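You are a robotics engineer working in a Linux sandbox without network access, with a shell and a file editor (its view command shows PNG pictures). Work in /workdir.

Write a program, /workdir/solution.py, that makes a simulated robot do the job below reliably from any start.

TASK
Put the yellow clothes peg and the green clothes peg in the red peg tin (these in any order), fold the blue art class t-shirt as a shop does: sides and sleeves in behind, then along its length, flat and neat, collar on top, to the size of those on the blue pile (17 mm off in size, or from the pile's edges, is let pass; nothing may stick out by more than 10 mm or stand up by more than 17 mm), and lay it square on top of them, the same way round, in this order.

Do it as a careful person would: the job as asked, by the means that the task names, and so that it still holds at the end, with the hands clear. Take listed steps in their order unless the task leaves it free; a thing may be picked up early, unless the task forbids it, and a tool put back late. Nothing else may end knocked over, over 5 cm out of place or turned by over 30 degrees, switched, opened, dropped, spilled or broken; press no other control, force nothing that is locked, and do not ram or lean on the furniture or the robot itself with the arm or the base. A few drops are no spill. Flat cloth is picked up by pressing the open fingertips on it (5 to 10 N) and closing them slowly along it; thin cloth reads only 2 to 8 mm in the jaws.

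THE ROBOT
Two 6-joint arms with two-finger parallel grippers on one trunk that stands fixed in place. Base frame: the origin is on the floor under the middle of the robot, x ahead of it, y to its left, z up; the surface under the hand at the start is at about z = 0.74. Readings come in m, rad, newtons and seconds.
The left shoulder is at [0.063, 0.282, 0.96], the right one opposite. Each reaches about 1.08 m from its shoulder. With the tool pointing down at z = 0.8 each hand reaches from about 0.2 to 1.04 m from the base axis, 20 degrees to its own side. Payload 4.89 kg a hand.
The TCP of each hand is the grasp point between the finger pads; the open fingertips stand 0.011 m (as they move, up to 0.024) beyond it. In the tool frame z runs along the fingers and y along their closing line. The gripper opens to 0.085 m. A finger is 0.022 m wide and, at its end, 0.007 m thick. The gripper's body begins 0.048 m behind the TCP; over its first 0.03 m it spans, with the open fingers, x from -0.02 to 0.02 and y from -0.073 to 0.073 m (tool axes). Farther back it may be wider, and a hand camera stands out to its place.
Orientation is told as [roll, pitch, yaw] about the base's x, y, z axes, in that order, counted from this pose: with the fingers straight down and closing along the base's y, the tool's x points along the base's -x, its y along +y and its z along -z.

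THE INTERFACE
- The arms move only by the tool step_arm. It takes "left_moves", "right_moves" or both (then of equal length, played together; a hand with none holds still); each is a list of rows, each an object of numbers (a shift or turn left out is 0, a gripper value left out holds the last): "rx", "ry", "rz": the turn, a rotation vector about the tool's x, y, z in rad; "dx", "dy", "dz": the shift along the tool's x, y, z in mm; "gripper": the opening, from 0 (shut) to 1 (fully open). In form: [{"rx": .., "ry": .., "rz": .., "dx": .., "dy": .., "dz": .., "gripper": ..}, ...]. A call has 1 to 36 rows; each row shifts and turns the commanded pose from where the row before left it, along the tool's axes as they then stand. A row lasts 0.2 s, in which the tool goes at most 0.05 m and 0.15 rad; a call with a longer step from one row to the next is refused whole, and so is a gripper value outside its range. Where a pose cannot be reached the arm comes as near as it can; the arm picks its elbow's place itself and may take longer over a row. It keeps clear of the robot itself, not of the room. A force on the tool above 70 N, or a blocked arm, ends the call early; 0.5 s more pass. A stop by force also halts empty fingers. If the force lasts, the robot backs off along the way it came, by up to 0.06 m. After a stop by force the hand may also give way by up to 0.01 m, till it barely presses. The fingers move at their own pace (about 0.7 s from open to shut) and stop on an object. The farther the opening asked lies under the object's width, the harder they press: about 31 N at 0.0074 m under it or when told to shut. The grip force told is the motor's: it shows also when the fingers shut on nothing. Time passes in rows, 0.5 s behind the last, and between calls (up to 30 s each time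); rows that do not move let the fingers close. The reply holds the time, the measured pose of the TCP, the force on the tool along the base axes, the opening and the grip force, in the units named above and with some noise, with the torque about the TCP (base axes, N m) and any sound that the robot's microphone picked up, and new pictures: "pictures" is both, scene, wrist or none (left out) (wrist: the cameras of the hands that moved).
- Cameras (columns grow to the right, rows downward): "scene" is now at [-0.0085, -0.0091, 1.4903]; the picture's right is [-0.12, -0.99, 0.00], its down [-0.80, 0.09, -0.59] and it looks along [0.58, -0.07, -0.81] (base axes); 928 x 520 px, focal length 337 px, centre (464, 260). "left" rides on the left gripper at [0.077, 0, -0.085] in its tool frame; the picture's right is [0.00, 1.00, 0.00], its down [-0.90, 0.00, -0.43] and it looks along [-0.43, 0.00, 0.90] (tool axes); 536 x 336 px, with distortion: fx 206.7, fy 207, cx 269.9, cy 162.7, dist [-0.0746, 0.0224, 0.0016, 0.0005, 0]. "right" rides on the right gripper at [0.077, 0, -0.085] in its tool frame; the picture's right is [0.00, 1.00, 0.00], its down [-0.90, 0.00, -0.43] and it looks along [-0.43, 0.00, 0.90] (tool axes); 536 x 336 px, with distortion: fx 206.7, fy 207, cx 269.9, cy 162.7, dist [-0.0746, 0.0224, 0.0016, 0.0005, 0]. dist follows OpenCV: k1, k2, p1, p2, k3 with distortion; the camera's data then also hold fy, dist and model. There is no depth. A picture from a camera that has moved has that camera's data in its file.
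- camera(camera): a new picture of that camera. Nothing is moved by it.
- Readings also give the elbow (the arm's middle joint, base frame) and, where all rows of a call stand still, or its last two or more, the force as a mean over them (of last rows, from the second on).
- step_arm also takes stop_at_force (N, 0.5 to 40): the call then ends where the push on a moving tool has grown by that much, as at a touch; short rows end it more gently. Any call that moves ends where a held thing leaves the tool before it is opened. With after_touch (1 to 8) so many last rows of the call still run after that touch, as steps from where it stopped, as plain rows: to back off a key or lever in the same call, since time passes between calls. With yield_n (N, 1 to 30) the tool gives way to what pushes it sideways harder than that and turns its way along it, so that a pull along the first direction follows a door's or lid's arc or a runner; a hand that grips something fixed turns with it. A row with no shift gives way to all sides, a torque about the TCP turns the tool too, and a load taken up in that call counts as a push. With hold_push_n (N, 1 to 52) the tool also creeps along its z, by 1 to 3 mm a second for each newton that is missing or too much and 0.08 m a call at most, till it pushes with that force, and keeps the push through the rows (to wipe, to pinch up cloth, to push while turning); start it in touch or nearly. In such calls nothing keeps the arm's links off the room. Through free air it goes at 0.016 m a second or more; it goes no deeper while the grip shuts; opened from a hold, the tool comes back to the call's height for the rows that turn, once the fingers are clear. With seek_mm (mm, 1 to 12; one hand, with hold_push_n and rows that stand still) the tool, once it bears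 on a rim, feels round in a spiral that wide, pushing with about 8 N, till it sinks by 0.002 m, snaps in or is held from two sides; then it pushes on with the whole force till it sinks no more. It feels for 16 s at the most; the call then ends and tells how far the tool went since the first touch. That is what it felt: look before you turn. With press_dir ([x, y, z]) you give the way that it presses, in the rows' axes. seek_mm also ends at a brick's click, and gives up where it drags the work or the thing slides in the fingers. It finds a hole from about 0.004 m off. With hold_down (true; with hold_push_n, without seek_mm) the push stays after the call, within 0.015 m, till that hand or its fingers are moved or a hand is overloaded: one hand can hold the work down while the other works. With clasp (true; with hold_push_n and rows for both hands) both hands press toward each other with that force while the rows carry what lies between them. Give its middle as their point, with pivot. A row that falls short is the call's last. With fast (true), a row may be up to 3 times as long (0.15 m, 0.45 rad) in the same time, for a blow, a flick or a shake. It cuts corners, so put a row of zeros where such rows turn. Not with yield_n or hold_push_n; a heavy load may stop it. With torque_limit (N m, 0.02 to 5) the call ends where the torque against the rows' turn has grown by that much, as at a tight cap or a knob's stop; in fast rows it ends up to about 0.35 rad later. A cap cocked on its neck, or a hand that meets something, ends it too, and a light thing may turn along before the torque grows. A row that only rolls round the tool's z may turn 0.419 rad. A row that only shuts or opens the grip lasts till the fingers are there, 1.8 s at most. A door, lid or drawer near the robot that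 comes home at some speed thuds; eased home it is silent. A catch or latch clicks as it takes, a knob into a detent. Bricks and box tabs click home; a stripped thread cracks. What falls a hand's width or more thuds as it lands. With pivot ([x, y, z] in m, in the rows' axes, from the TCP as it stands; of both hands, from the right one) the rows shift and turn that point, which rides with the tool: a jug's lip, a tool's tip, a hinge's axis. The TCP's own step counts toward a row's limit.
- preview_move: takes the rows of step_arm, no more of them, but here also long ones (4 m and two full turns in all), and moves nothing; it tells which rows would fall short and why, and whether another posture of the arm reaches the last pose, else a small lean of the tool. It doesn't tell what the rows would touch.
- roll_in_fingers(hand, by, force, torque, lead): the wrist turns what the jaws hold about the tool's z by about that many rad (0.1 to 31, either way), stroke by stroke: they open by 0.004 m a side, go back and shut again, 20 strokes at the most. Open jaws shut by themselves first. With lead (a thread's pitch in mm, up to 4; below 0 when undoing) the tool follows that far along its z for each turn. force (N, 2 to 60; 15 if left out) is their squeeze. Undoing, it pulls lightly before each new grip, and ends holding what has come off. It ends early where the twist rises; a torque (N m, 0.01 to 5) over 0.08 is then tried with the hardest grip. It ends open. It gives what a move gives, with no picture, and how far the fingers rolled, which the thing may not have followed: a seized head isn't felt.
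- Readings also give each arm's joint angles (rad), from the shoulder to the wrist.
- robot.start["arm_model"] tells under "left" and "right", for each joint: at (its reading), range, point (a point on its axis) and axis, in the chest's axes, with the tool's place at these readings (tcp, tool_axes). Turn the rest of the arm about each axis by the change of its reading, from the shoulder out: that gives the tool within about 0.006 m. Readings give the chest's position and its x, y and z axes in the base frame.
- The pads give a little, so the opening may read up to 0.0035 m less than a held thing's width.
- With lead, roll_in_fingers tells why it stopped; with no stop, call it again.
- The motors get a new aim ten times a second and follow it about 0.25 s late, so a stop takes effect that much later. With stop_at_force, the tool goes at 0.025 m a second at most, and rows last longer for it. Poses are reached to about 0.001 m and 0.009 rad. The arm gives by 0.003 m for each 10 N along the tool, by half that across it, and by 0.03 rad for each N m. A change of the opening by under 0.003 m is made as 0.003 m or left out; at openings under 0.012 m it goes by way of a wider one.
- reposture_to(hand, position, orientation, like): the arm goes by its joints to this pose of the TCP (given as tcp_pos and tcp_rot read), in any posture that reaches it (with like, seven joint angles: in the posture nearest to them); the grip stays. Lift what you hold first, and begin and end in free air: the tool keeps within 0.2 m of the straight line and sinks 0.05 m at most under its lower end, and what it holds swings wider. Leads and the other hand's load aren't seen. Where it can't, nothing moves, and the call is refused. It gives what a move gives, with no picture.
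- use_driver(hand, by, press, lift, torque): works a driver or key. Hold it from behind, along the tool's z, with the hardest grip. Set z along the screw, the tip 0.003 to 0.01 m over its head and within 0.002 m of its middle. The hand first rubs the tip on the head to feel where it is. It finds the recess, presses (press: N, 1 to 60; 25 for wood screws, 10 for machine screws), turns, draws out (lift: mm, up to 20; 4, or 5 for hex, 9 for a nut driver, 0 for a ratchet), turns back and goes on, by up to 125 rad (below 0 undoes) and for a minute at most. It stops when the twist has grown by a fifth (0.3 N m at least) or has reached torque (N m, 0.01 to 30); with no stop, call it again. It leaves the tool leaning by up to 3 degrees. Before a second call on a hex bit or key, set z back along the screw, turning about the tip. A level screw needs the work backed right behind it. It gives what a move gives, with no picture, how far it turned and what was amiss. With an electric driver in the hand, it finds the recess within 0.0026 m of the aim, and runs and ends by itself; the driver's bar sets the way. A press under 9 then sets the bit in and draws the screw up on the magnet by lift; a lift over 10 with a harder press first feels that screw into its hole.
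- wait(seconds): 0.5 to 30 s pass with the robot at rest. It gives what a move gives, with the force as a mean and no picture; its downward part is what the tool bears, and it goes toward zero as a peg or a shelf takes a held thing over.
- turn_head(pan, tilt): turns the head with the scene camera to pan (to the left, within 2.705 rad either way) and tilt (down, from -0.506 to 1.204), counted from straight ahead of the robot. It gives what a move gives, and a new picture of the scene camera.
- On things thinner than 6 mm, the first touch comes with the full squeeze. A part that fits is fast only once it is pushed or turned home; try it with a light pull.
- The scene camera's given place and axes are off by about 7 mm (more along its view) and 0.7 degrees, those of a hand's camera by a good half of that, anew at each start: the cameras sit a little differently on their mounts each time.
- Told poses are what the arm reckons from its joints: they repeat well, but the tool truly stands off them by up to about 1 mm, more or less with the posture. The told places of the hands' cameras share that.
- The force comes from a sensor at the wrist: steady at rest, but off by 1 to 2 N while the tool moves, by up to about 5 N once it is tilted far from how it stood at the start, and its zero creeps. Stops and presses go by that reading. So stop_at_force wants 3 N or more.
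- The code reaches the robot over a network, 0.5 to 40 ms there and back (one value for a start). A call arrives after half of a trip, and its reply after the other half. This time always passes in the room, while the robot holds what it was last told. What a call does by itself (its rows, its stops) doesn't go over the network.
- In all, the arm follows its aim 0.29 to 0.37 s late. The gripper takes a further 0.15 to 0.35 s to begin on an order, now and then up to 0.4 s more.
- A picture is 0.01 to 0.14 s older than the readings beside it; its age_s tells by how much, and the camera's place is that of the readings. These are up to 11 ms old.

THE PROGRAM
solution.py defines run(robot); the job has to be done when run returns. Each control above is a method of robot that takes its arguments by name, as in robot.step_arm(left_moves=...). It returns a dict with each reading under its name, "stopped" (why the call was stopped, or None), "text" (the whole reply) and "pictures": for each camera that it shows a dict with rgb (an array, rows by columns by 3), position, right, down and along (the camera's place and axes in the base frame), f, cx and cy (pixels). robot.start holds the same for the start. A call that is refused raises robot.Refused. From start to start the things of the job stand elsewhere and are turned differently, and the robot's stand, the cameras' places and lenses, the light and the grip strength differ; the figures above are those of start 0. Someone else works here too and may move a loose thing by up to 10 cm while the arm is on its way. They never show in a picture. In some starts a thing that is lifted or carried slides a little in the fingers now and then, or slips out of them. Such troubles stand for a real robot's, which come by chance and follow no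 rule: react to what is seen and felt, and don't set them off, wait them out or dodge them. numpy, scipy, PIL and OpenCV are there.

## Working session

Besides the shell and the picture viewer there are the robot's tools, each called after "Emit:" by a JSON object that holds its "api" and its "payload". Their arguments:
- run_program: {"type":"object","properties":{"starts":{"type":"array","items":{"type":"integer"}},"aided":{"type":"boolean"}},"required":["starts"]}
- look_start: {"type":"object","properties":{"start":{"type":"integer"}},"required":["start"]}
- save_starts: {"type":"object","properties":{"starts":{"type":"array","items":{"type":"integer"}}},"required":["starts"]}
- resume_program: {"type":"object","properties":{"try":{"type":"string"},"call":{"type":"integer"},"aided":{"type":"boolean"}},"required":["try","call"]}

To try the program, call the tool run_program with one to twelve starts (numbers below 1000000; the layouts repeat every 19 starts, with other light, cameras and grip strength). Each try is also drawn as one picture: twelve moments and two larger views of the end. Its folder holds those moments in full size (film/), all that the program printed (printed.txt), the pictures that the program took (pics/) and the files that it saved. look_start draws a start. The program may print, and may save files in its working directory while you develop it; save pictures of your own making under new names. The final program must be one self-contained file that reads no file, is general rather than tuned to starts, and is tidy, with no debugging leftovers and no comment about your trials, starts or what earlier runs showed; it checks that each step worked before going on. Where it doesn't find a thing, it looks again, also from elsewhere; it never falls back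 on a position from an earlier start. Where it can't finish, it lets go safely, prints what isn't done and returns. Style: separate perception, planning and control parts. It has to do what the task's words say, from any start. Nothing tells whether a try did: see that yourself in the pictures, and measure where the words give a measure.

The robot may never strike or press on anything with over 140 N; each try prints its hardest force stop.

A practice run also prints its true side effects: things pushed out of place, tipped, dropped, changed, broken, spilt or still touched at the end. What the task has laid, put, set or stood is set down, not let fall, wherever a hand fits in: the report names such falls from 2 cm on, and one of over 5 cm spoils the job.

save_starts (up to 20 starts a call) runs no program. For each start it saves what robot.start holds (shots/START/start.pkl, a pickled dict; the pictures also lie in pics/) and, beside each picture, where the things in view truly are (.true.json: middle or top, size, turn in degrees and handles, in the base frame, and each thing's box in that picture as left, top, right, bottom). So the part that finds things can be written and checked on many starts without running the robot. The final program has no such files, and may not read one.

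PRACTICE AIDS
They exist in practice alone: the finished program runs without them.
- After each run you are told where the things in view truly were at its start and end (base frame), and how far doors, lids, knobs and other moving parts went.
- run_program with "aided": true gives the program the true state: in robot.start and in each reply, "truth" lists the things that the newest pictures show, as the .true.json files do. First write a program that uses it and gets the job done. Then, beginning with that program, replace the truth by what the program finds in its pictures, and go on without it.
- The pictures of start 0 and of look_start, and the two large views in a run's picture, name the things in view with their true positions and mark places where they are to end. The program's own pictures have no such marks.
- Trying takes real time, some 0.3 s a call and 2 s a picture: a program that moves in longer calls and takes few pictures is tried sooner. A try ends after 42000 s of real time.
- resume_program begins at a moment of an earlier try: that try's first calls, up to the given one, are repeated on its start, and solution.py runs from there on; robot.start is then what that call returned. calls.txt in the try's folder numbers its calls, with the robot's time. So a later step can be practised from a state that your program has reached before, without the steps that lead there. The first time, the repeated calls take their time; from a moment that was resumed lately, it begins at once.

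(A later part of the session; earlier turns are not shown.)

View /workdir/view/a.png

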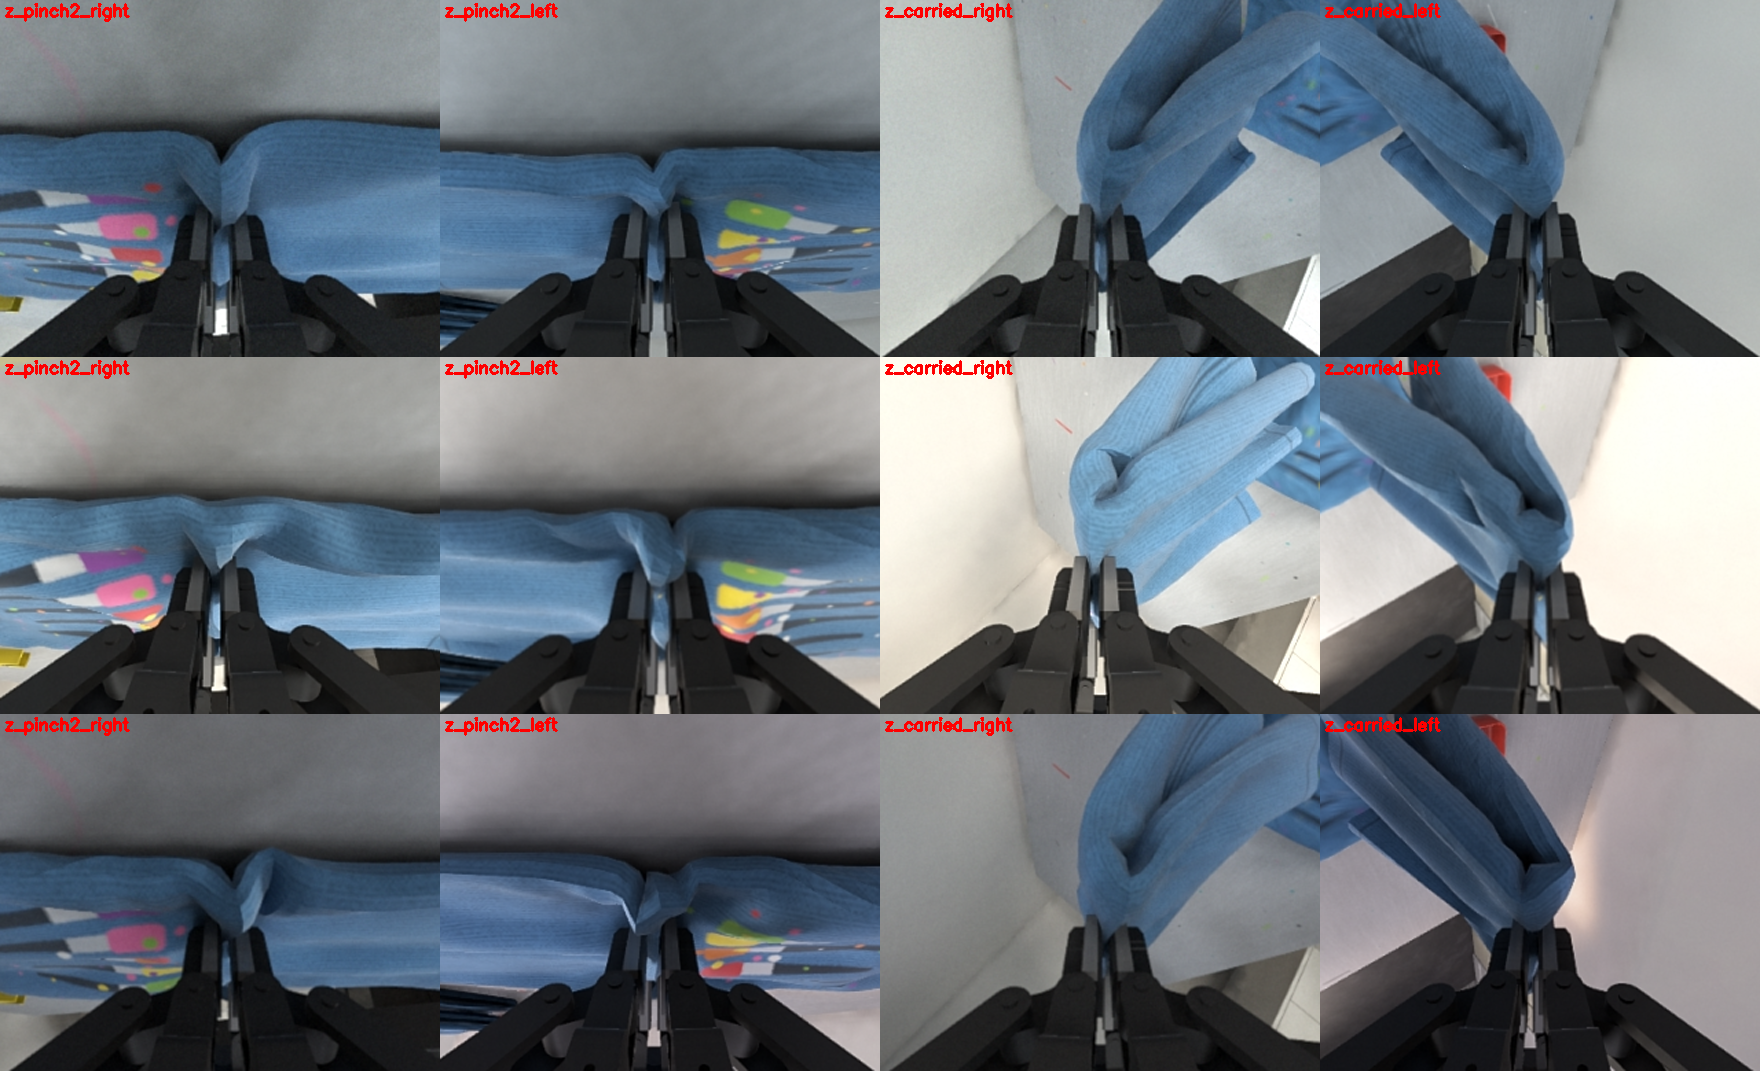

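```bash
cd /workdir && cat src/1_geometry.py src/2_perception.py
```

```text
"""Put the two clothes pegs in their tin, fold the t-shirt and lay it on the pile.

The shirt is folded in two moves of both hands.  Pinched along its left fold line, it is
lifted and laid down in a Z, which tucks both sides in behind.  The strip that this leaves
is pinched across its middle, so that it hangs doubled, and is laid collar up on the pile.

Lengths are in metres and angles in radians, in the robot's base frame.
"""
import itertools
from collections import namedtuple

import cv2
import numpy as np
from scipy.optimize import least_squares
from scipy.spatial.transform import Rotation

# ======================================================================================
# Geometry
# ======================================================================================

SIDES = ("left", "right")
TABLE = 0.74
UP = np.array([0.0, 0.0, 1.0])
FINGERS_DOWN = np.diag([-1.0, 1.0, -1.0])
deg = np.radians

Pose = namedtuple("Pose", "tcp axes grip", defaults=(None,))


class Trouble(Exception):
    """A step of the job cannot be done."""


def rotation(vector):
    return Rotation.from_rotvec(vector).as_matrix()


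def direction(heading):
    return np.array([np.cos(heading), np.sin(heading), 0.0])


def heading_of(vector):
    return np.arctan2(vector[1], vector[0])


class Place:
    """A level rectangle: its middle, the heading of its length, and its size."""

    def __init__(self, middle, heading=0.0, length=0.0, width=0.0):
        self.middle = np.array(middle, float)
        self.heading, self.length, self.width = heading, length, width
        self.ahead, self.left = direction(heading), direction(heading + np.pi / 2)

    def at(self, ahead=0.0, left=0.0, up=0.0):
        ahead, left, up = (np.asarray(x, float)[..., None] for x in (ahead, left, up))
        return self.middle + ahead * self.ahead + left * self.left + up * UP

    def local(self, points):
        offset = np.asarray(points) - self.middle
        return offset @ self.ahead, offset @ self.left

    def shifted(self, ahead=0.0, left=0.0, up=0.0):
        return Place(self.at(ahead, left, up), self.heading, self.length, self.width)

    def toward(self, other, share):
        return Place(self.middle + share * (other.middle - self.middle),
                     self.heading + share * (other.heading - self.heading))

    def rim(self, count=2):
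        """Points round the rectangle, so many to a side."""
        run, end = np.linspace(-0.5, 0.5, count), np.full(count, 0.5)
        return self.at(np.r_[run, run, end, -end] * self.length, np.r_[end, -end, run, run] * self.width)

    def distance(self, points):
        """How far points lie outside the rectangle, seen from above (below 0: inside)."""
        ahead, left = self.local(points)
        ahead, left = abs(ahead) - self.length / 2, abs(left) - self.width / 2
        return np.where((ahead > 0) & (left > 0), np.hypot(ahead, left), np.maximum(ahead, left))

    def apart(self, other):
        return np.linalg.norm((self.middle - other.middle)[:2])


# ======================================================================================
# Perception
# ======================================================================================

# Hue range (degrees) and least saturation of the colours that matter.
COLOURS = {"blue": (185, 230, 0.25), "yellow": (38, 65, 0.42), "green": (67, 120, 0.33), "red": (-20, 20, 0.45)}
WORK_AREA = Place((0.75, 0.0, TABLE), 0.0, 0.95, 1.5)
CLOTH = 0.004
PEG_LENGTH, PEG_HEIGHT = 0.08, 0.016
TIN_LENGTH, TIN_WIDTH, TIN_HEIGHT, TIN_FLOOR = 0.12, 0.07, 0.035, 0.004

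# Rough outlines (ahead, left) to search for; the true sizes are measured afterwards.
HALF_SHIRT = [(-0.22, 0.165), (0.04, 0.165), (0.03, 0.205), (0.125, 0.255), (0.19, 0.145), (0.22, 0.05)]
HALF_PILE = [(-0.115, 0.095), (0.115, 0.095)]


class Shirt(namedtuple("Shirt", "body sleeves")):
    """The open shirt: the place of its body, and how far its sleeves reach to each side."""

    def places(self):
        body = self.body
        return [body, Place(body.at(0.25 * body.length), body.heading, 0.45 * body.length, 2 * self.sleeves)]


class View:
    """A picture with its camera, which `mount` shifts and turns from where it is said to be."""

    def __init__(self, picture, mount=np.zeros(6)):
        told = np.array([picture[axis] for axis in ("right", "down", "along")], float).T
        self.picture = picture
        self.position = np.array(picture["position"], float) + told @ mount[:3]
        self.axes = told @ rotation(mount[3:])
        self.lens = np.array([[picture["f"], 0, picture["cx"]], [0, picture.get("fy", picture["f"]), picture["cy"]], [0, 0, 1]], float)
        self.distortion = np.array(picture.get("dist", np.zeros(5)), float)
        self.rgb = np.asarray(picture["rgb"])

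    def project(self, points):
        """Pixels of points; those that the camera cannot see land outside the picture."""
        x, y, z = np.moveaxis((points - self.position) @ self.axes, -1, 0)
        x, y = x / np.maximum(z, 1e-6), y / np.maximum(z, 1e-6)
        r2 = np.minimum(x * x + y * y, 9.0)
        k1, k2, p1, p2, k3 = self.distortion
        gain = 1 + r2 * (k1 + r2 * (k2 + r2 * k3))
        bent = np.stack([x * gain + 2 * p1 * x * y + p2 * (r2 + 2 * x * x),
                         y * gain + 2 * p2 * x * y + p1 * (r2 + 2 * y * y)], -1)
        return np.where((r2 < 9.0)[..., None], bent * self.lens.diagonal()[:2] + self.lens[:2, 2], -10.0)

    def lift(self, pixels, height):
        """The points at a given height that these pixels show."""
        flat = cv2.undistortPoints(np.asarray(pixels, float).reshape(-1, 1, 2), self.lens, self.distortion)[:, 0]
        rays = np.c_[flat, np.ones(len(flat))] @ self.axes.T
        return self.position + rays * ((height - self.position[2]) / rays[:, 2:])

    def sample(self, image, grid, outside=0.0):
        pixels = self.project(grid).astype(np.float32)
        return cv2.remap(image.astype(np.float32), pixels, None, cv2.INTER_LINEAR, borderValue=outside)

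    def mask(self, colour):
        low, high, least = COLOURS[colour]
        hue, saturation, value = cv2.split(cv2.cvtColor(self.rgb.astype(np.float32) / 255, cv2.COLOR_RGB2HSV))
        return ((hue - low) % 360 < high - low) & (saturation > least) & (value > 0.12)

    def unhidden(self, image):
        """A hand camera's image, not a number where the hand's own fingers may show."""
        rows, columns = np.indices(image.shape)
        below = rows - 0.53 * image.shape[0]
        fingers = (below > 0) & (abs(columns - self.lens[0, 2]) < 0.235 * image.shape[1] + below / 2)
        return np.where(fingers, np.nan, image)

    def grey(self):
        return self.unhidden(self.rgb.mean(axis=2))

    def blueness(self):
        red, blue = self.rgb[..., 0].astype(float), self.rgb[..., 2].astype(float)
        return self.unhidden((blue - red) / (blue + red + 20))


def chart(place, cell):
    """A grid of points over a place: rows run along its length, columns across."""
    ahead, left = (np.arange(-size / 2, size / 2, cell) for size in (place.length, place.width))
    return place.at(ahead[:, None], left[None, :])


def patches(view, colour, height, cell=0.002):
    """The connected patches of a colour, each as its points and its area, largest first."""
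    grid = chart(Place((*WORK_AREA.middle[:2], height), 0.0, WORK_AREA.length, WORK_AREA.width), cell)
    mask = (view.sample(view.mask(colour), grid) > 0.4).astype(np.uint8)
    mask = cv2.morphologyEx(mask, cv2.MORPH_CLOSE, np.ones((3, 3), np.uint8))
    count, labels, stats, _ = cv2.connectedComponentsWithStats(mask)
    order = sorted(range(1, count), key=lambda label: -stats[label, cv2.CC_STAT_AREA])[:8]
    return [(grid[labels == label], stats[label, cv2.CC_STAT_AREA] * cell ** 2) for label in order]


def bounds(points, heading):
    """The rectangle of that heading round some points."""
    first = Place(points[0], heading)
    ahead, left = first.local(points)
    middle = first.at((ahead.max() + ahead.min()) / 2, (left.max() + left.min()) / 2)
    return Place(middle, heading, np.ptp(ahead), np.ptp(left))


def find_peg(view, colour, height=TABLE + 0.7 * PEG_HEIGHT):
    """The patch of that colour with the shape of a peg, or None."""
    for points, area in patches(view, colour, height):
        if area > 4e-4:
            peg = bounds(points, heading_of(np.linalg.eigh(np.cov(points[:, :2].T))[1][:, 1]))
            if 0.65 < peg.length / PEG_LENGTH < 1.45 and peg.width < 0.05:
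                return peg
    return None


def peg_in_tin(view, colour, tin, cell=0.001):
    """The middle of what shows of a peg that lies wholly within the tin, or None."""
    grid = chart(Place((*tin.middle[:2], TABLE + PEG_HEIGHT), tin.heading, tin.length + 0.03, tin.width + 0.03), cell)
    mask = (view.sample(view.mask(colour), grid) > 0.5).astype(np.uint8)
    points = grid[cv2.morphologyEx(mask, cv2.MORPH_OPEN, np.ones((4, 4), np.uint8)) > 0]
    inside = tin.distance(points) < 0
    return points[inside].mean(0) if inside.sum() * cell ** 2 > 1.5e-4 and inside.mean() > 0.9 else None


def find_tin(view):
    """The rim of the red tin, or None.  What lies in it or before it may cut it into parts."""
    parts = [points for points, area in patches(view, "red", TABLE + TIN_HEIGHT) if area > 5e-4]
    if not parts:
        return None
    points = np.vstack([part for part in parts if np.linalg.norm(part.mean(0) - parts[0].mean(0)) < 0.07])
    _, (first, second), angle = cv2.minAreaRect(points[:, :2].astype(np.float32) * 1000)
    tin = bounds(points, deg(angle if first > second else angle + 90))
    return tin if 0.8 < tin.length / TIN_LENGTH < 1.4 and 0.75 < tin.width / TIN_WIDTH < 1.7 else None


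def tin_is_there(view, tin):
    """Whether the end of the tin that a hand above it can see is still in its place."""
    end = np.sign(tin.local(view.position)[0])
    along, across = end * np.linspace(0.025, 0.045, 5), np.linspace(-0.018, 0.018, 5)

    def red_share(margin, up):
        points = np.array([tin.at(along, tin.width / 2 + margin), tin.at(along, -tin.width / 2 - margin),
                           tin.at(end * (tin.length / 2 + 1.6 * margin), across, up)])
        return (view.sample(view.mask("red"), points) > 0.5).mean(axis=1)

    return red_share(-0.007, 0.0).min() > 0.5 and red_share(0.007, -TIN_HEIGHT).max() < 0.5


def match_outline(mask, grid, half_outline, cell):
    """Where a symmetric outline fits a charted mask best, with its polygon there, or None."""
    half = np.array(half_outline)
    outline = np.vstack([half, half[::-1] * (1, -1)])
    reach = int(np.linalg.norm(outline, axis=1).max() / cell) + 6
    padded = np.pad(mask.astype(np.float32), reach)
    best = (0.7, None)
    for heading in deg(np.arange(-42, 43, 3)):
        corners = Place((0, 0, 0), heading).at(*outline.T)[:, 1::-1] / cell + reach
        shape = cv2.fillPoly(np.zeros((2 * reach + 1,) * 2, np.float32), [corners.round().astype(np.int32)], 1.0)
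        border = cv2.dilate(shape, np.ones((9, 9), np.uint8)) - shape
        scores = cv2.matchTemplate(padded, (shape - border) / shape.sum(), cv2.TM_CCORR)
        if scores.max() > best[0]:
            spot = grid[np.unravel_index(scores.argmax(), scores.shape)]
            best = (scores.max(), Place(spot, heading, np.ptp(half[:, 0]), 2 * half[0, 1]))
    return best[1] and (best[1], best[1].at(*outline.T))


def find_shirts(view, cell=0.005):
    """Roughly where the open shirt and the pile lie; None for one that does not show."""
    grid = chart(WORK_AREA, cell)
    mask = (view.sample(view.mask("blue"), grid) > 0.5).astype(np.uint8)
    mask = cv2.morphologyEx(mask, cv2.MORPH_CLOSE, np.ones((3, 3), np.uint8))
    cv2.drawContours(mask, cv2.findContours(mask, cv2.RETR_EXTERNAL, cv2.CHAIN_APPROX_SIMPLE)[0], -1, 1, -1)
    shirt = match_outline(mask, grid, HALF_SHIRT, cell)
    if shirt:
        cv2.fillPoly(mask, [((shirt[1] - grid[0, 0])[:, 1::-1] / cell).round().astype(np.int32)], 0)
    pile = match_outline(mask, grid, HALF_PILE, cell)
    if pile:
        top = view.lift(view.project(pile[0].middle), TABLE + 0.025)[0]
        pile = Place(top, pile[0].heading, pile[0].length, pile[0].width)
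    return shirt and shirt[0], pile


def edge_points(views, guesses, outward, search):
    """Where blue cloth gives way to the table, looking outward from within `search` of guesses."""
    cell, span = 0.001, 5
    steps = np.arange(-search - span * cell, search + span * cell, cell)
    found = []
    for view in views:
        profiles = view.sample(view.blueness(), guesses[:, None] + steps[:, None] * outward, np.nan)
        for guess, profile in zip(guesses, profiles):
            means = np.convolve(profile, np.ones(span) / span, "valid")
            inner, outer = means[:-span], means[span:]
            drop = np.where((inner > 0.17) & (outer < 0.6 * inner) & (outer > -0.15), inner - outer, 0.0)
            if drop.max() > 0.1:
                peak = np.flatnonzero(drop > 0.7 * drop.max())
                peak = peak[peak < peak[0] + 2 * span]
                found.append(guess + (np.average(steps[peak + span], weights=drop[peak]) - cell / 2) * outward)
    return np.array(found).reshape(-1, 3)


def measure_cloth(views, guess, search, sides_until=0.38):
    """The rectangle of a cloth with its collar ahead, from its near edge and sides, or None.

    The sides count up to `sides_until` of the length beyond the middle."""
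    place = guess
    for search in (search, 0.018):
        along = np.linspace(-0.42, sides_until, 20) * place.length
        across = np.linspace(-0.38, 0.38, 20) * place.width
        edges = (edge_points(views, place.at(-place.length / 2, across), -place.ahead, search),
                 edge_points(views, place.at(along, place.width / 2), place.left, search),
                 edge_points(views, place.at(along, -place.width / 2), -place.left, search))
        if min(map(len, edges)) < 6:
            return None

        def offsets(heading):
            trial = Place(place.middle, heading)
            return trial.local(edges[0])[0], trial.local(edges[1])[1], trial.local(edges[2])[1]

        def scatter(heading):
            return sum(np.minimum(abs(part - np.median(part)), 0.008).sum() for part in offsets(heading))

        heading = min(place.heading + deg(np.arange(-9, 9, 0.2)), key=scatter)
        near, left, right = map(np.median, offsets(heading))
        middle = Place(place.middle, heading).at(near + place.length / 2, (left + right) / 2)
        place = Place(middle, heading, place.length, left - right)
    collar = edge_points(views, place.at(place.length / 2, np.linspace(-0.075, 0.075, 50)), place.ahead, 0.035)
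    if len(collar) < 15:
        return None
    length = np.percentile(place.local(collar)[0], 97) + place.length / 2
    return Place(place.at((length - place.length) / 2), place.heading, length, place.width)


def measure_shirt(views, guess):
    """The open shirt's body and the span of its sleeves, or None."""
    body = measure_cloth(views, guess, 0.035, sides_until=0.02)
    if body is None:
        return None
    along = np.linspace(0.17, 0.32, 30) * body.length
    cuffs = np.vstack([edge_points(views, body.at(along, sign * 0.74 * body.width), sign * body.left, 0.035)
                       for sign in (1, -1)])
    if len(cuffs) < 10:
        return None
    return Shirt(body, np.percentile(abs(body.local(cuffs)[1]), 96))


def shirt_is_there(view, body):
    """Whether the left corner of the shirt's hem is still in its place."""
    hem = edge_points([view], body.at(-body.length / 2, np.linspace(-0.2, 0.45, 20) * body.width), -body.ahead, 0.008)
    side = edge_points([view], body.at(np.linspace(-0.48, -0.3, 20) * body.length, body.width / 2), body.left, 0.008)
    return min(len(hem), len(side)) >= 6


def measure_height(views, place):
    """The height at which two views of a patterned top agree best."""
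    def likeness(height):
        grid = chart(Place((*place.middle[:2], height), place.heading, 0.11, 0.11), 0.0015)
        first, second = (view.sample(view.grey(), grid, np.nan) for view in views)
        seen = np.isfinite(first + second)
        return np.corrcoef(first[seen], second[seen])[0, 1] if seen.mean() > 0.5 else -1.0

    return max(np.arange(TABLE + 0.01, TABLE + 0.12, 0.001), key=likeness)


def measure_pile(views, guess):
    """The top of the pile from two views, or None.

    Its folds are rounded, so the outline that shows lies below the print and a little within
    the full size, and the collar stands a little above the print."""
    level = measure_height(views, guess)
    pile = measure_cloth(views, guess.shifted(up=level - 0.009 - guess.middle[2]), 0.035)
    return pile and Place((*pile.middle[:2], level + 0.006), pile.heading, pile.length + 0.007, pile.width + 0.008)


def track_pattern(views, place, cell=0.001, patch=9, search=16):
    """The pixels in each view of marks on a level pattern that all the views show."""
    grid = chart(place, cell)
    charts = [np.nan_to_num(view.sample(view.grey(), grid, np.nan)) for view in views]
    wide = patch + search
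    shown = np.pad(np.all(np.array(charts) > 0, axis=0)[1:-1, 1:-1], 1).astype(np.uint8)
    inner = cv2.erode(shown, np.ones((2 * wide + 1,) * 2, np.uint8))
    marks = cv2.goodFeaturesToTrack(charts[0], 80, 0.03, 8, mask=inner, blockSize=5)
    tracks = []
    for column, row in [] if marks is None else marks[:, 0].astype(int):
        template = charts[0][row - patch:row + patch + 1, column - patch:column + patch + 1]
        track = []
        for view, image in zip(views, charts):
            scores = cv2.matchTemplate(image[row - wide:row + wide + 1, column - wide:column + wide + 1],
                                       template, cv2.TM_CCOEFF_NORMED)
            weights = np.maximum(scores - scores.max() + 0.08, 0)
            cells = np.argwhere(weights > 0)
            if scores.max() > 0.8 and np.ptp(cells, axis=0).max() < 8:
                ahead, left = (np.average(cells, axis=0, weights=weights[weights > 0]) - search) * cell
                track.append(view.project(grid[row, column] + ahead * place.ahead + left * place.left))
        if len(track) == len(views):
            tracks.append(track)
    return np.array(tracks)


def calibrate(pictures, pattern):
    """The offset of a hand camera on its mount that makes its pictures of a pattern agree."""
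    tracks = track_pattern([View(picture) for picture in pictures], pattern)
    if len(tracks) < 10:
        return np.zeros(6)
    usual = np.array([0.004] * 3 + [0.006] * 3)

    def misfit(scaled):
        points = np.array([View(picture, scaled * usual).lift(tracks[:, index], pattern.middle[2])
                           for index, picture in enumerate(pictures)])
        return np.r_[(points - points.mean(0))[..., :2].ravel() / 0.0006, scaled]

    scaled = least_squares(misfit, np.zeros(6), loss="soft_l1").x
    return scaled * usual if abs(scaled).max() < 4 else np.zeros(6)
```

```bash
cd /workdir && cat src/3_planning.py src/4_control.py
```

```text
# ======================================================================================
# Planning: where the arms have room
# ======================================================================================

SIGN = {"left": 1, "right": -1}
ARM_BASE = {side: np.array([0.06, 0.42 * SIGN[side], 0.96]) for side in SIDES}
UPPER_ARM, FOREARM, WRIST_OFFSET, WRIST_LINK, HAND_LENGTH = 0.425, 0.392, 0.134, 0.1, 0.242
FINGERTIP, FINGER_WIDTH, WIDE_OPEN = 0.024, 0.022, 0.085
HAND_CAMERA = np.array([0.077, 0.0, -0.085])
STAND_EDGE = np.array([0.17, 0.797])  # x and z of the front edge of the robot's stand
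PARKED = {side: Pose(np.array([0.55, 0.55 * SIGN[side], 1.03]), FINGERS_DOWN) for side in SIDES}

Arm = namedtuple("Arm", "starts ends radii roll room")


def arm_model(side, pose):
    """An arm's links as capsules, the roll of its wrist, and the room that it has on its own."""
    base, tcp, (x, y, z) = ARM_BASE[side], pose.tcp, pose.axes.T
    wrist = tcp - HAND_LENGTH * z
    sidestep = np.arcsin(min(1.0, WRIST_OFFSET / np.linalg.norm((wrist - base)[:2])))
    swing = heading_of(wrist - base) + SIGN[side] * sidestep
    outward, across = direction(swing), direction(swing + np.pi / 2)
    inward = -SIGN[side] * across
    link = np.cross(z, across)
    bend = np.linalg.norm(link)
    link /= bend
    knuckle = wrist - WRIST_LINK * link
    forearm_end = knuckle - WRIST_OFFSET * inward
    out, up = (knuckle - base) @ outward, (knuckle - base) @ UP
    span = np.hypot(out, up)
    rise = np.arctan2(up, out) + np.arccos(np.clip((UPPER_ARM ** 2 + span ** 2 - FOREARM ** 2) / (2 * UPPER_ARM * span), -1, 1))
    elbow = base + UPPER_ARM * (np.cos(rise) * outward + np.sin(rise) * UP)
    roll = np.arctan2(-y @ link, -x @ link)
    starts, ends, radii = map(np.array, zip(
        (base + 0.04 * inward, base + 0.158 * inward, 0.06),
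        (base + 0.138 * inward, elbow + 0.138 * inward, 0.05),
        (elbow + 0.027 * inward, elbow + 0.147 * inward, 0.055),
        (elbow, forearm_end, 0.04),
        (forearm_end - 0.013 * inward, knuckle, 0.04),
        (knuckle - 0.01 * link, wrist + 0.01 * link, 0.04),
        (wrist - 0.02 * z, tcp - 0.09 * z, 0.042),
        (tcp - 0.065 * z - 0.045 * y, tcp - 0.065 * z + 0.045 * y, 0.022),
        (tcp - 0.05 * z, tcp + 0.012 * z, 0.014),
        (tcp - 0.09 * z + 0.03 * x, tcp - 0.09 * z + 0.08 * x, 0.02)))
    room = min(UPPER_ARM + FOREARM - span,
               0.12 * (deg(168) - abs(roll)),
               0.2 * (bend - 0.3),
               np.linalg.norm((forearm_end - base)[:2]) - 0.145 - 0.2 * max(0.0, 1.03 - forearm_end[2]),
               np.linalg.norm(np.maximum(knuckle[::2] - STAND_EDGE, 0)) - 0.075)
    return Arm(starts, ends, radii, roll, room)


def gap(first, second):
    """The least distance between two arms."""
    one, two = (first.ends - first.starts)[:, None], (second.ends - second.starts)[None]
    offset = first.starts[:, None] - second.starts[None]
    a, b, c, e, f = ((p * q).sum(-1) for p, q in ((one, one), (one, two), (one, offset), (two, two), (two, offset)))
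    s = np.clip((b * f - c * e) / np.maximum(a * e - b * b, 1e-12), 0, 1)
    t = np.clip((b * s + f) / e, 0, 1)
    s = np.clip((b * t - c) / a, 0, 1)
    distances = np.linalg.norm(offset + s[..., None] * one - t[..., None] * two, axis=-1)
    return (distances - first.radii[:, None] - second.radii[None]).min()


def slack(poses):
    """The room that the arms have to spare in these poses, a hand that is left out being parked."""
    left, right = (arm_model(side, poses.get(side, PARKED[side])) for side in SIDES)
    return min(left.room, right.room, gap(left, right) - 0.05)


def turn_between(side, start, goal):
    """The swing of the fingers and the spin about them from pose to pose, the way the wrist can go."""
    axis = np.cross(start.axes[:, 2], goal.axes[:, 2])
    sine = np.linalg.norm(axis)
    swing = axis / max(sine, 1e-9) * np.arctan2(sine, start.axes[:, 2] @ goal.axes[:, 2])
    spin = heading_of(((rotation(swing) @ start.axes).T @ goal.axes)[:, 0])
    unwinding = arm_model(side, start).roll - arm_model(side, goal).roll
    return swing, spin + 2 * np.pi * np.round((unwinding - spin) / (2 * np.pi))


def interpolate(start, goals, step=0.047, turn=0.135):
    """A path in even steps from the hands' poses through some goals, each of them {side: Pose}."""
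    path = []
    for goal in goals:
        moves = {side: (goal[side].tcp - start[side].tcp, *turn_between(side, start[side], goal[side])) for side in goal}
        count = int(max(max(np.linalg.norm(shift) / step, np.hypot(np.linalg.norm(swing), spin) / turn)
                        for shift, swing, spin in moves.values())) + 1
        path += [{side: Pose(start[side].tcp + share * shift,
                             rotation(share * swing) @ start[side].axes @ rotation(share * spin * UP), goal[side].grip)
                  for side, (shift, swing, spin) in moves.items()} for share in np.arange(1, count + 1) / count]
        start = goal
    return path


def route(start, goal):
    """The paths, to be run in turn, of the simplest way through free air that leaves the arms room."""
    left, right = ({side: goal[side]} for side in SIDES)
    ways = ([goal], [left, right], [right, left],
            [{"right": PARKED["right"]}, left, right], [{"left": PARKED["left"]}, right, left], [PARKED, goal])
    enough = min(0.0, slack(start), slack(goal)) - 0.002
    tried = []
    for way in ways:
        now, paths, room = start, [], np.inf
        for leg in way:
            paths.append(interpolate(now, [leg]))
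            room = min(room, *(slack({**now, **poses}) for poses in paths[-1]))
            now = {**now, **leg}
        if room > enough:
            return paths
        tried.append((room, paths))
    return max(tried, key=lambda attempt: attempt[0])[1]


def viewpoint(side, target, yaw, distance, aside=0.0):
    """The most upright pose from which a hand's camera sees a point clear of the fingers."""
    hinge = direction(heading_of(target - ARM_BASE[side]) - np.pi / 2)
    for tilt, turned in itertools.product(deg(np.arange(0, 61, 10)), (0, np.pi)):
        sight = rotation(tilt * hinge) @ rotation((yaw + turned) * UP) @ FINGERS_DOWN
        axes = sight @ rotation((0, deg(8), 0))
        camera = target - distance * sight[:, 2] + aside * direction(yaw + np.pi / 2)
        pose = Pose(camera - axes @ HAND_CAMERA, axes)
        if slack({side: pose}) > 0.015:
            return pose
    raise Trouble(f"the {side} hand has no view of {np.round(target, 2)}")


def fingers_at(tip, line, lean=0.0, roll=0.0, grip=None):
    """The pose with the fingertips on a point and the jaws closing across a line of that heading.

    The fingers point along the line by `lean`, and to its right by `roll`."""
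    rolled = rotation(-roll * direction(line))
    axes = rolled @ rotation(-lean * direction(line + np.pi / 2)) @ rotation(line * UP) @ FINGERS_DOWN
    middle = tip + FINGER_WIDTH / 2 * abs(np.sin(lean)) * rolled[:, 2]
    return Pose(middle - FINGERTIP * axes[:, 2], axes, grip)


def raised(poses, up, grip=None):
    return {side: Pose(pose.tcp + up * UP, pose.axes, grip) for side, pose in poses.items()}


# ======================================================================================
# Planning: the pegs
# ======================================================================================

PEG_OPENING = 0.05


class Stance(namedtuple("Stance", "side place lean roll")):
    """How a hand stands to hold a peg that lies on a place."""

    def pose(self, up=0.0, grip=None):
        tip = self.place.at(up=up + (0.003 if self.lean else 0.005))
        return {self.side: fingers_at(tip, self.place.heading, self.lean, self.roll, grip)}

    def moved_to(self, place):
        turn = (place.heading - self.place.heading + np.pi / 2) % np.pi - np.pi / 2
        return self._replace(place=Place(place.middle, self.place.heading + turn))


def stance_at(side, place, leans=deg((0, 12, -12, 24, -24)), rolls=(0.0,)):
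    """The most upright stance of a hand at a peg's place, or None if it is out of reach."""
    for roll, lean in itertools.product(rolls, leans):
        stances = [Stance(side, Place(place.middle, place.heading + turned), lean, roll) for turned in (0, np.pi)]
        for stance in sorted(stances, key=lambda stance: abs(arm_model(side, stance.pose()[side]).roll)):
            if min(slack(stance.pose(up)) for up in (0.0, 0.1)) > 0.015:
                return stance
    return None


def tin_stance(hold, tin, aside):
    """The right hand's stance for setting its peg lengthwise on the tin's floor, off the middle."""
    stance = stance_at("right", tin.shifted(left=aside, up=TIN_FLOOR - TIN_HEIGHT), [hold.lean], deg((0, 10, -10, 20, -20)))
    if stance is None:
        raise Trouble("the tin is out of reach")
    return stance


def relay_stance(hold, table, things, tin):
    """Where the left hand can set its peg down for the right: a free spot on the way to the tin."""
    spots = chart(table, 0.02).reshape(-1, 3)
    spots = spots[(np.min([thing.distance(spots) for thing in things], axis=0) > 0.06) & (table.distance(spots) < -0.02)]
    way = np.linalg.norm(spots - hold.place.middle, axis=1) + 0.7 * np.linalg.norm(spots - tin.middle, axis=1)
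    for leans, spot in itertools.product(deg([[0], [24]]), spots[np.argsort(way)]):
        place = Place(spot, heading_of(spot - ARM_BASE["right"]))
        stance = stance_at("right", place.shifted(0.015), leans) and stance_at("left", place, [hold.lean])
        if stance:
            return stance
    raise Trouble("there is no free spot that both hands reach")


def carrying_path(start, stance, things):
    """A path to above a stance that keeps the peg low, rising only over things in the way."""
    side = stance.side
    floor = stance.pose()[side].tcp[2] - stance.place.middle[2]
    goals = []
    for poses in interpolate(start, [stance.pose()], step=0.03):
        tcp, axes, _ = poses[side]
        tops = [thing.middle[2] + 0.018 - max(0.0, thing.distance(tcp) - 0.08) for thing in things]
        goals.append({side: Pose(np.r_[tcp[:2], floor + max(TABLE + 0.03, *tops)], axes)})
    first = raised({side: start[side]}, goals[0][side].tcp[2] - start[side].tcp[2])
    return interpolate(start, [first] + goals, turn=0.14)


# ======================================================================================
# Planning: the folds
# ======================================================================================

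class SideFold:
    """Pinch the open shirt along its left fold line, lift it, and lay it in a Z as a strip.

    The hanging right side touches down first and is covered by the middle.  The left side,
    hanging behind the middle, ends up under it too."""

    OPENING = 0.034

    def __init__(self, shirt, width):
        self.length, self.width = shirt.body.length, width
        self.line = shirt.body.shifted(left=width / 2 + 0.002, up=TABLE - shirt.body.middle[2])
        self.hanging = width / 2 + 0.002 + shirt.sleeves
        self.flap = self.hanging - width

    def hands(self, line, left=0.0, up=0.0, roll=0.0, grip=None):
        holds = {"left": (self.length / 2 - 0.053, deg(25)), "right": (0.02 - self.length / 2, 0.0)}
        return {side: fingers_at(line.at(ahead, left, up), line.heading, lean, deg(roll), grip)
                for side, (ahead, lean) in holds.items()}

    def pinch(self):
        return self.hands(self.line, up=0.002, grip=self.OPENING)

    def lift(self, strip):
        end = strip.shifted(left=self.flap + 0.025 - self.width / 2)
        return [self.hands(self.line.toward(end, way), -0.05 * np.sin(np.pi * rise), (self.hanging + 0.004) * rise)
                for rise, way in ((0.12, 0.0), (0.3, 0.2), (0.5, 0.5), (0.7, 0.8), (0.85, 0.95), (1.0, 1.0))]

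    def lay(self, strip):
        width, flap, right_edge = self.width, self.flap, strip.shifted(left=-self.width / 2)
        return [self.hands(right_edge, *stage) for stage in (
            (flap - 0.015, self.hanging - 0.029), (0.3 * flap, width + 0.36 * flap), (-0.02, width - 0.004),
            (0.16 * width, 0.914 * width, 9), (0.4 * width, 0.67 * width, 25), (0.54 * width, 0.4 * width, 45),
            (width - 0.066, 0.052, 52), (width - 0.036, 0.027, 54), (width - 0.014, 0.009, 54))]

    def leave(self, strip):
        return [self.hands(strip.shifted(left=self.width / 2), *stage, grip=0.016) for stage in (
            (-0.01, 0.014, 54), (-0.01, 0.014, 54), (0.019, 0.018, 54), (0.044, 0.09, 30), (0.014, 0.22, 0))]


class LengthFold:
    """Pinch the strip across its middle, let it hang doubled, and lay it on the pile."""

    OPENING, SPREAD = 0.04, 0.036

    def __init__(self, strip, pile, wider=0.0):
        self.pile, self.spread = pile, self.SPREAD + wider
        self.line = strip.shifted(strip.length / 2 - pile.length - 0.017, up=TABLE - strip.middle[2])

    def hands(self, place, ahead=0.0, up=0.0, roll=0.0, lean=28.0, grip=None):
        return {side: fingers_at(place.at(ahead, sign * self.spread, up), place.heading - sign * np.pi / 2,
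                                 deg(lean), -sign * deg(roll), grip) for side, sign in SIGN.items()}

    def over_pile(self, ahead, up, roll, lean=28.0, grip=None):
        """Poses counted from the pile's near edge, rolled less where the arms lack room."""
        options = [self.hands(self.pile, ahead - self.pile.length / 2, up, less, lean, grip)
                   for less in np.arange(roll, roll - 21, -2)]
        return max(options, key=lambda poses: min(slack(poses), 0.0))

    def pinch(self):
        return self.hands(self.line, up=0.004, grip=self.OPENING)

    def lift(self):
        return [self.hands(self.line, *stage) for stage in (
            (0.02, 0.04, 5), (0.08, 0.12, 25, 30), (0.13, 0.2, 40, 32), (0.13, 0.28, 40, 32))]

    def carry(self):
        start, end = self.line.shifted(0.13, up=0.28), self.pile.shifted(self.pile.length / 2 - 0.005, up=0.24)
        return [self.hands(start.toward(end, share), 0, 0, 40, 32) for share in np.linspace(0, 1, 9)[1:]]

    def lay(self):
        return [self.over_pile(*stage) for stage in (
            (0.22, 0.195, 38, 32), (0.165, 0.16, 32, 32), (0.095, 0.1, 24, 32), (0.04, 0.045, 17, 30),
            (0.021, 0.02, 15), (0.021, 0.014, 15))]

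    def leave(self):
        return [self.over_pile(*stage, grip=0.028) for stage in (
            (0.012, 0.016, 15), (0.012, 0.016, 15), (0.012, 0.016, 15), (-0.002, 0.055, 15), (-0.005, 0.12, 5))]


def place_strip(fold, table, pile, things):
    """Where on the table to lay the strip so that the arms have room for both folds."""
    middles = chart(table, 0.02).reshape(-1, 3)
    options = []
    for heading, middle in itertools.product(deg(np.arange(20, 71, 10)), middles):
        strip = Place(middle, heading, fold.length, fold.width)
        outline = strip.rim(12)
        if table.distance(outline).max() < 0.01 and min(thing.distance(outline).min() for thing in things) > 0.04:
            options.append((0.03 * strip.apart(fold.line) + 0.01 * abs(heading - deg(50)), strip))
    best = (-0.01, None)
    for cost, strip in sorted(options, key=lambda option: option[0]):
        second = LengthFold(strip, pile)
        score = 0.03 - cost
        for poses in fold.leave(strip)[2:] + fold.lay(strip)[::2] + fold.lift(strip)[1::2] + [second.pinch()] + second.lift():
            score = min(score, slack(poses) - cost)
            if score <= best[0]:
                break
        else:
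            best = (score, strip)
    if best[1] is None:
        raise Trouble("there is no room to fold the t-shirt")
    return best[1]


def patting_path(pile):
    """The right hand's poses for patting down the sides and the fold of a shirt on the pile."""
    side, end = pile.width / 2 - 0.02, pile.length / 2 - 0.036
    spots = [(0.06, side), (-0.01, side), (-end, side), (-end, 0.0), (-end, -side), (-0.01, -side), (0.06, -side)]
    return [{"right": fingers_at(pile.at(ahead, left, up), pile.heading + np.pi / 2, grip=0.03)}
            for ahead, left in spots for up in (0.05, 0.006, 0.006, 0.05)]


# ======================================================================================
# Control
# ======================================================================================

MOST_ROWS = 36
HOLDS_CLOTH, HOLDS_PEG = 0.0015, 0.007


def rows_along(pose, path):
    """The rows of step_arm that lead from a pose through a path."""
    rows = []
    for goal in path:
        shift = 1000 * pose.axes.T @ (goal.tcp - pose.tcp)
        turn = Rotation.from_matrix(pose.axes.T @ goal.axes).as_rotvec()
        rows.append(dict(zip(("dx", "dy", "dz", "rx", "ry", "rz"), np.r_[shift, turn].tolist())))
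        if goal.grip is not None:
            rows[-1]["gripper"] = float(min(goal.grip / WIDE_OPEN, 1.0))
        pose = goal
    return rows


class Arms:
    """The robot's two arms with their cameras."""

    def __init__(self, robot):
        self.robot, self.state = robot, robot.start
        self.mounts = {side: np.zeros(6) for side in SIDES}
        self.shut = set()

    def poses(self, sides=SIDES):
        return {side: Pose(np.array(self.state[f"{side}_tcp_pos"], float),
                           Rotation.from_euler("xyz", self.state[f"{side}_tcp_rot"]).as_matrix() @ FINGERS_DOWN)
                for side in sides}

    def held(self, *sides):
        """The thickness of the thinnest thing that these hands hold."""
        return min(self.state[f"{side}_grip_width"] for side in sides)

    def send(self, rows, **options):
        self.state = self.robot.step_arm(**{f"{side}_moves": rows[side] for side in rows}, **options)
        for side in rows:
            for row in rows[side]:
                if "gripper" in row:
                    (self.shut.discard if row["gripper"] else self.shut.add)(side)

    def play(self, path, **options):
        """Run a path.  Tells whether it went to its end; a touch or a loss may stop it early."""
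        for first in range(0, len(path), MOST_ROWS):
            part = path[first:first + MOST_ROWS]
            self.send({side: rows_along(pose, [poses[side] for poses in part])
                       for side, pose in self.poses(part[0]).items()}, **options)
            if self.state["stopped"]:
                return False
            if any(np.linalg.norm(pose.tcp - part[-1][side].tcp) > 0.015 for side, pose in self.poses(part[0]).items()):
                raise Trouble("an arm does not get where it should")
        return True

    def follow(self, goals, step=0.047, **options):
        return self.play(interpolate(self.poses(), goals, step), **options)

    def move(self, goals, step=0.047):
        """Go through some goals, where nothing should stop the hands."""
        if not self.follow(goals, step):
            raise Trouble(f"the arms were stopped: {self.state['stopped']}")

    def travel(self, goal):
        """Go through free air to these poses, parking the hand that has none."""
        low = {side: raised({side: pose}, TABLE + 0.14 - pose.tcp[2])[side]
               for side, pose in self.poses().items() if pose.tcp[2] < TABLE + 0.13}
        if low:
            self.move([low])
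        for path in route(self.poses(), {**PARKED, **goal}):
            if not self.play(path):
                raise Trouble(f"the arms were stopped: {self.state['stopped']}")

    def lower(self, goal):
        """Go down slowly until the goal or a touch; tells how far above the goal that ended."""
        self.follow([goal], 0.003, stop_at_force=4)
        return max(pose.tcp[2] - goal[side].tcp[2] for side, pose in self.poses(goal).items())

    def set_grip(self, opening, *sides):
        self.send({side: [{"gripper": float(opening / WIDE_OPEN)}, {}] for side in sides})

    def pinch_cloth(self, opening):
        """Press both hands' open fingertips on the cloth and close them along it."""
        self.send({side: [{}, {}] for side in SIDES}, hold_push_n=7)
        self.send({side: [{"gripper": opening / 2 / WIDE_OPEN}, {"gripper": 0.0}] for side in SIDES}, hold_push_n=7)

    def let_go(self):
        """Set down whatever is held, and take the hands away."""
        holding = [side for side in self.shut if self.held(side) > HOLDS_CLOTH]
        if holding:
            poses = self.poses(holding)
            self.lower(raised(poses, TABLE + FINGERTIP + 0.005 - min(pose.tcp[2] for pose in poses.values())))
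            self.set_grip(0.035, *holding)
        self.travel({})

    def pause(self):
        self.state = self.robot.wait(seconds=0.5)

    def view(self, side):
        self.pause()
        return View(self.robot.camera(camera=side)["pictures"][side], self.mounts[side])

    def look(self, side, target, yaw, distance, aside=0.0):
        self.travel({side: viewpoint(side, target, yaw, distance, aside)})
        return self.view(side)

    def lookouts(self):
        """Views of the whole table, one after another: the head's first, then the hands'."""
        self.travel({})
        for pan in (0.0, 0.4, -0.4):
            self.state = self.robot.turn_head(pan=pan, tilt=0.95)
            yield View(self.state["pictures"]["scene"])
        for ahead, left in itertools.product((0.55, 0.8), (0.0, 0.4, -0.4)):
            yield self.look("left" if left > 0 else "right", np.array([ahead, left, TABLE]), 0.0, 0.5)
```

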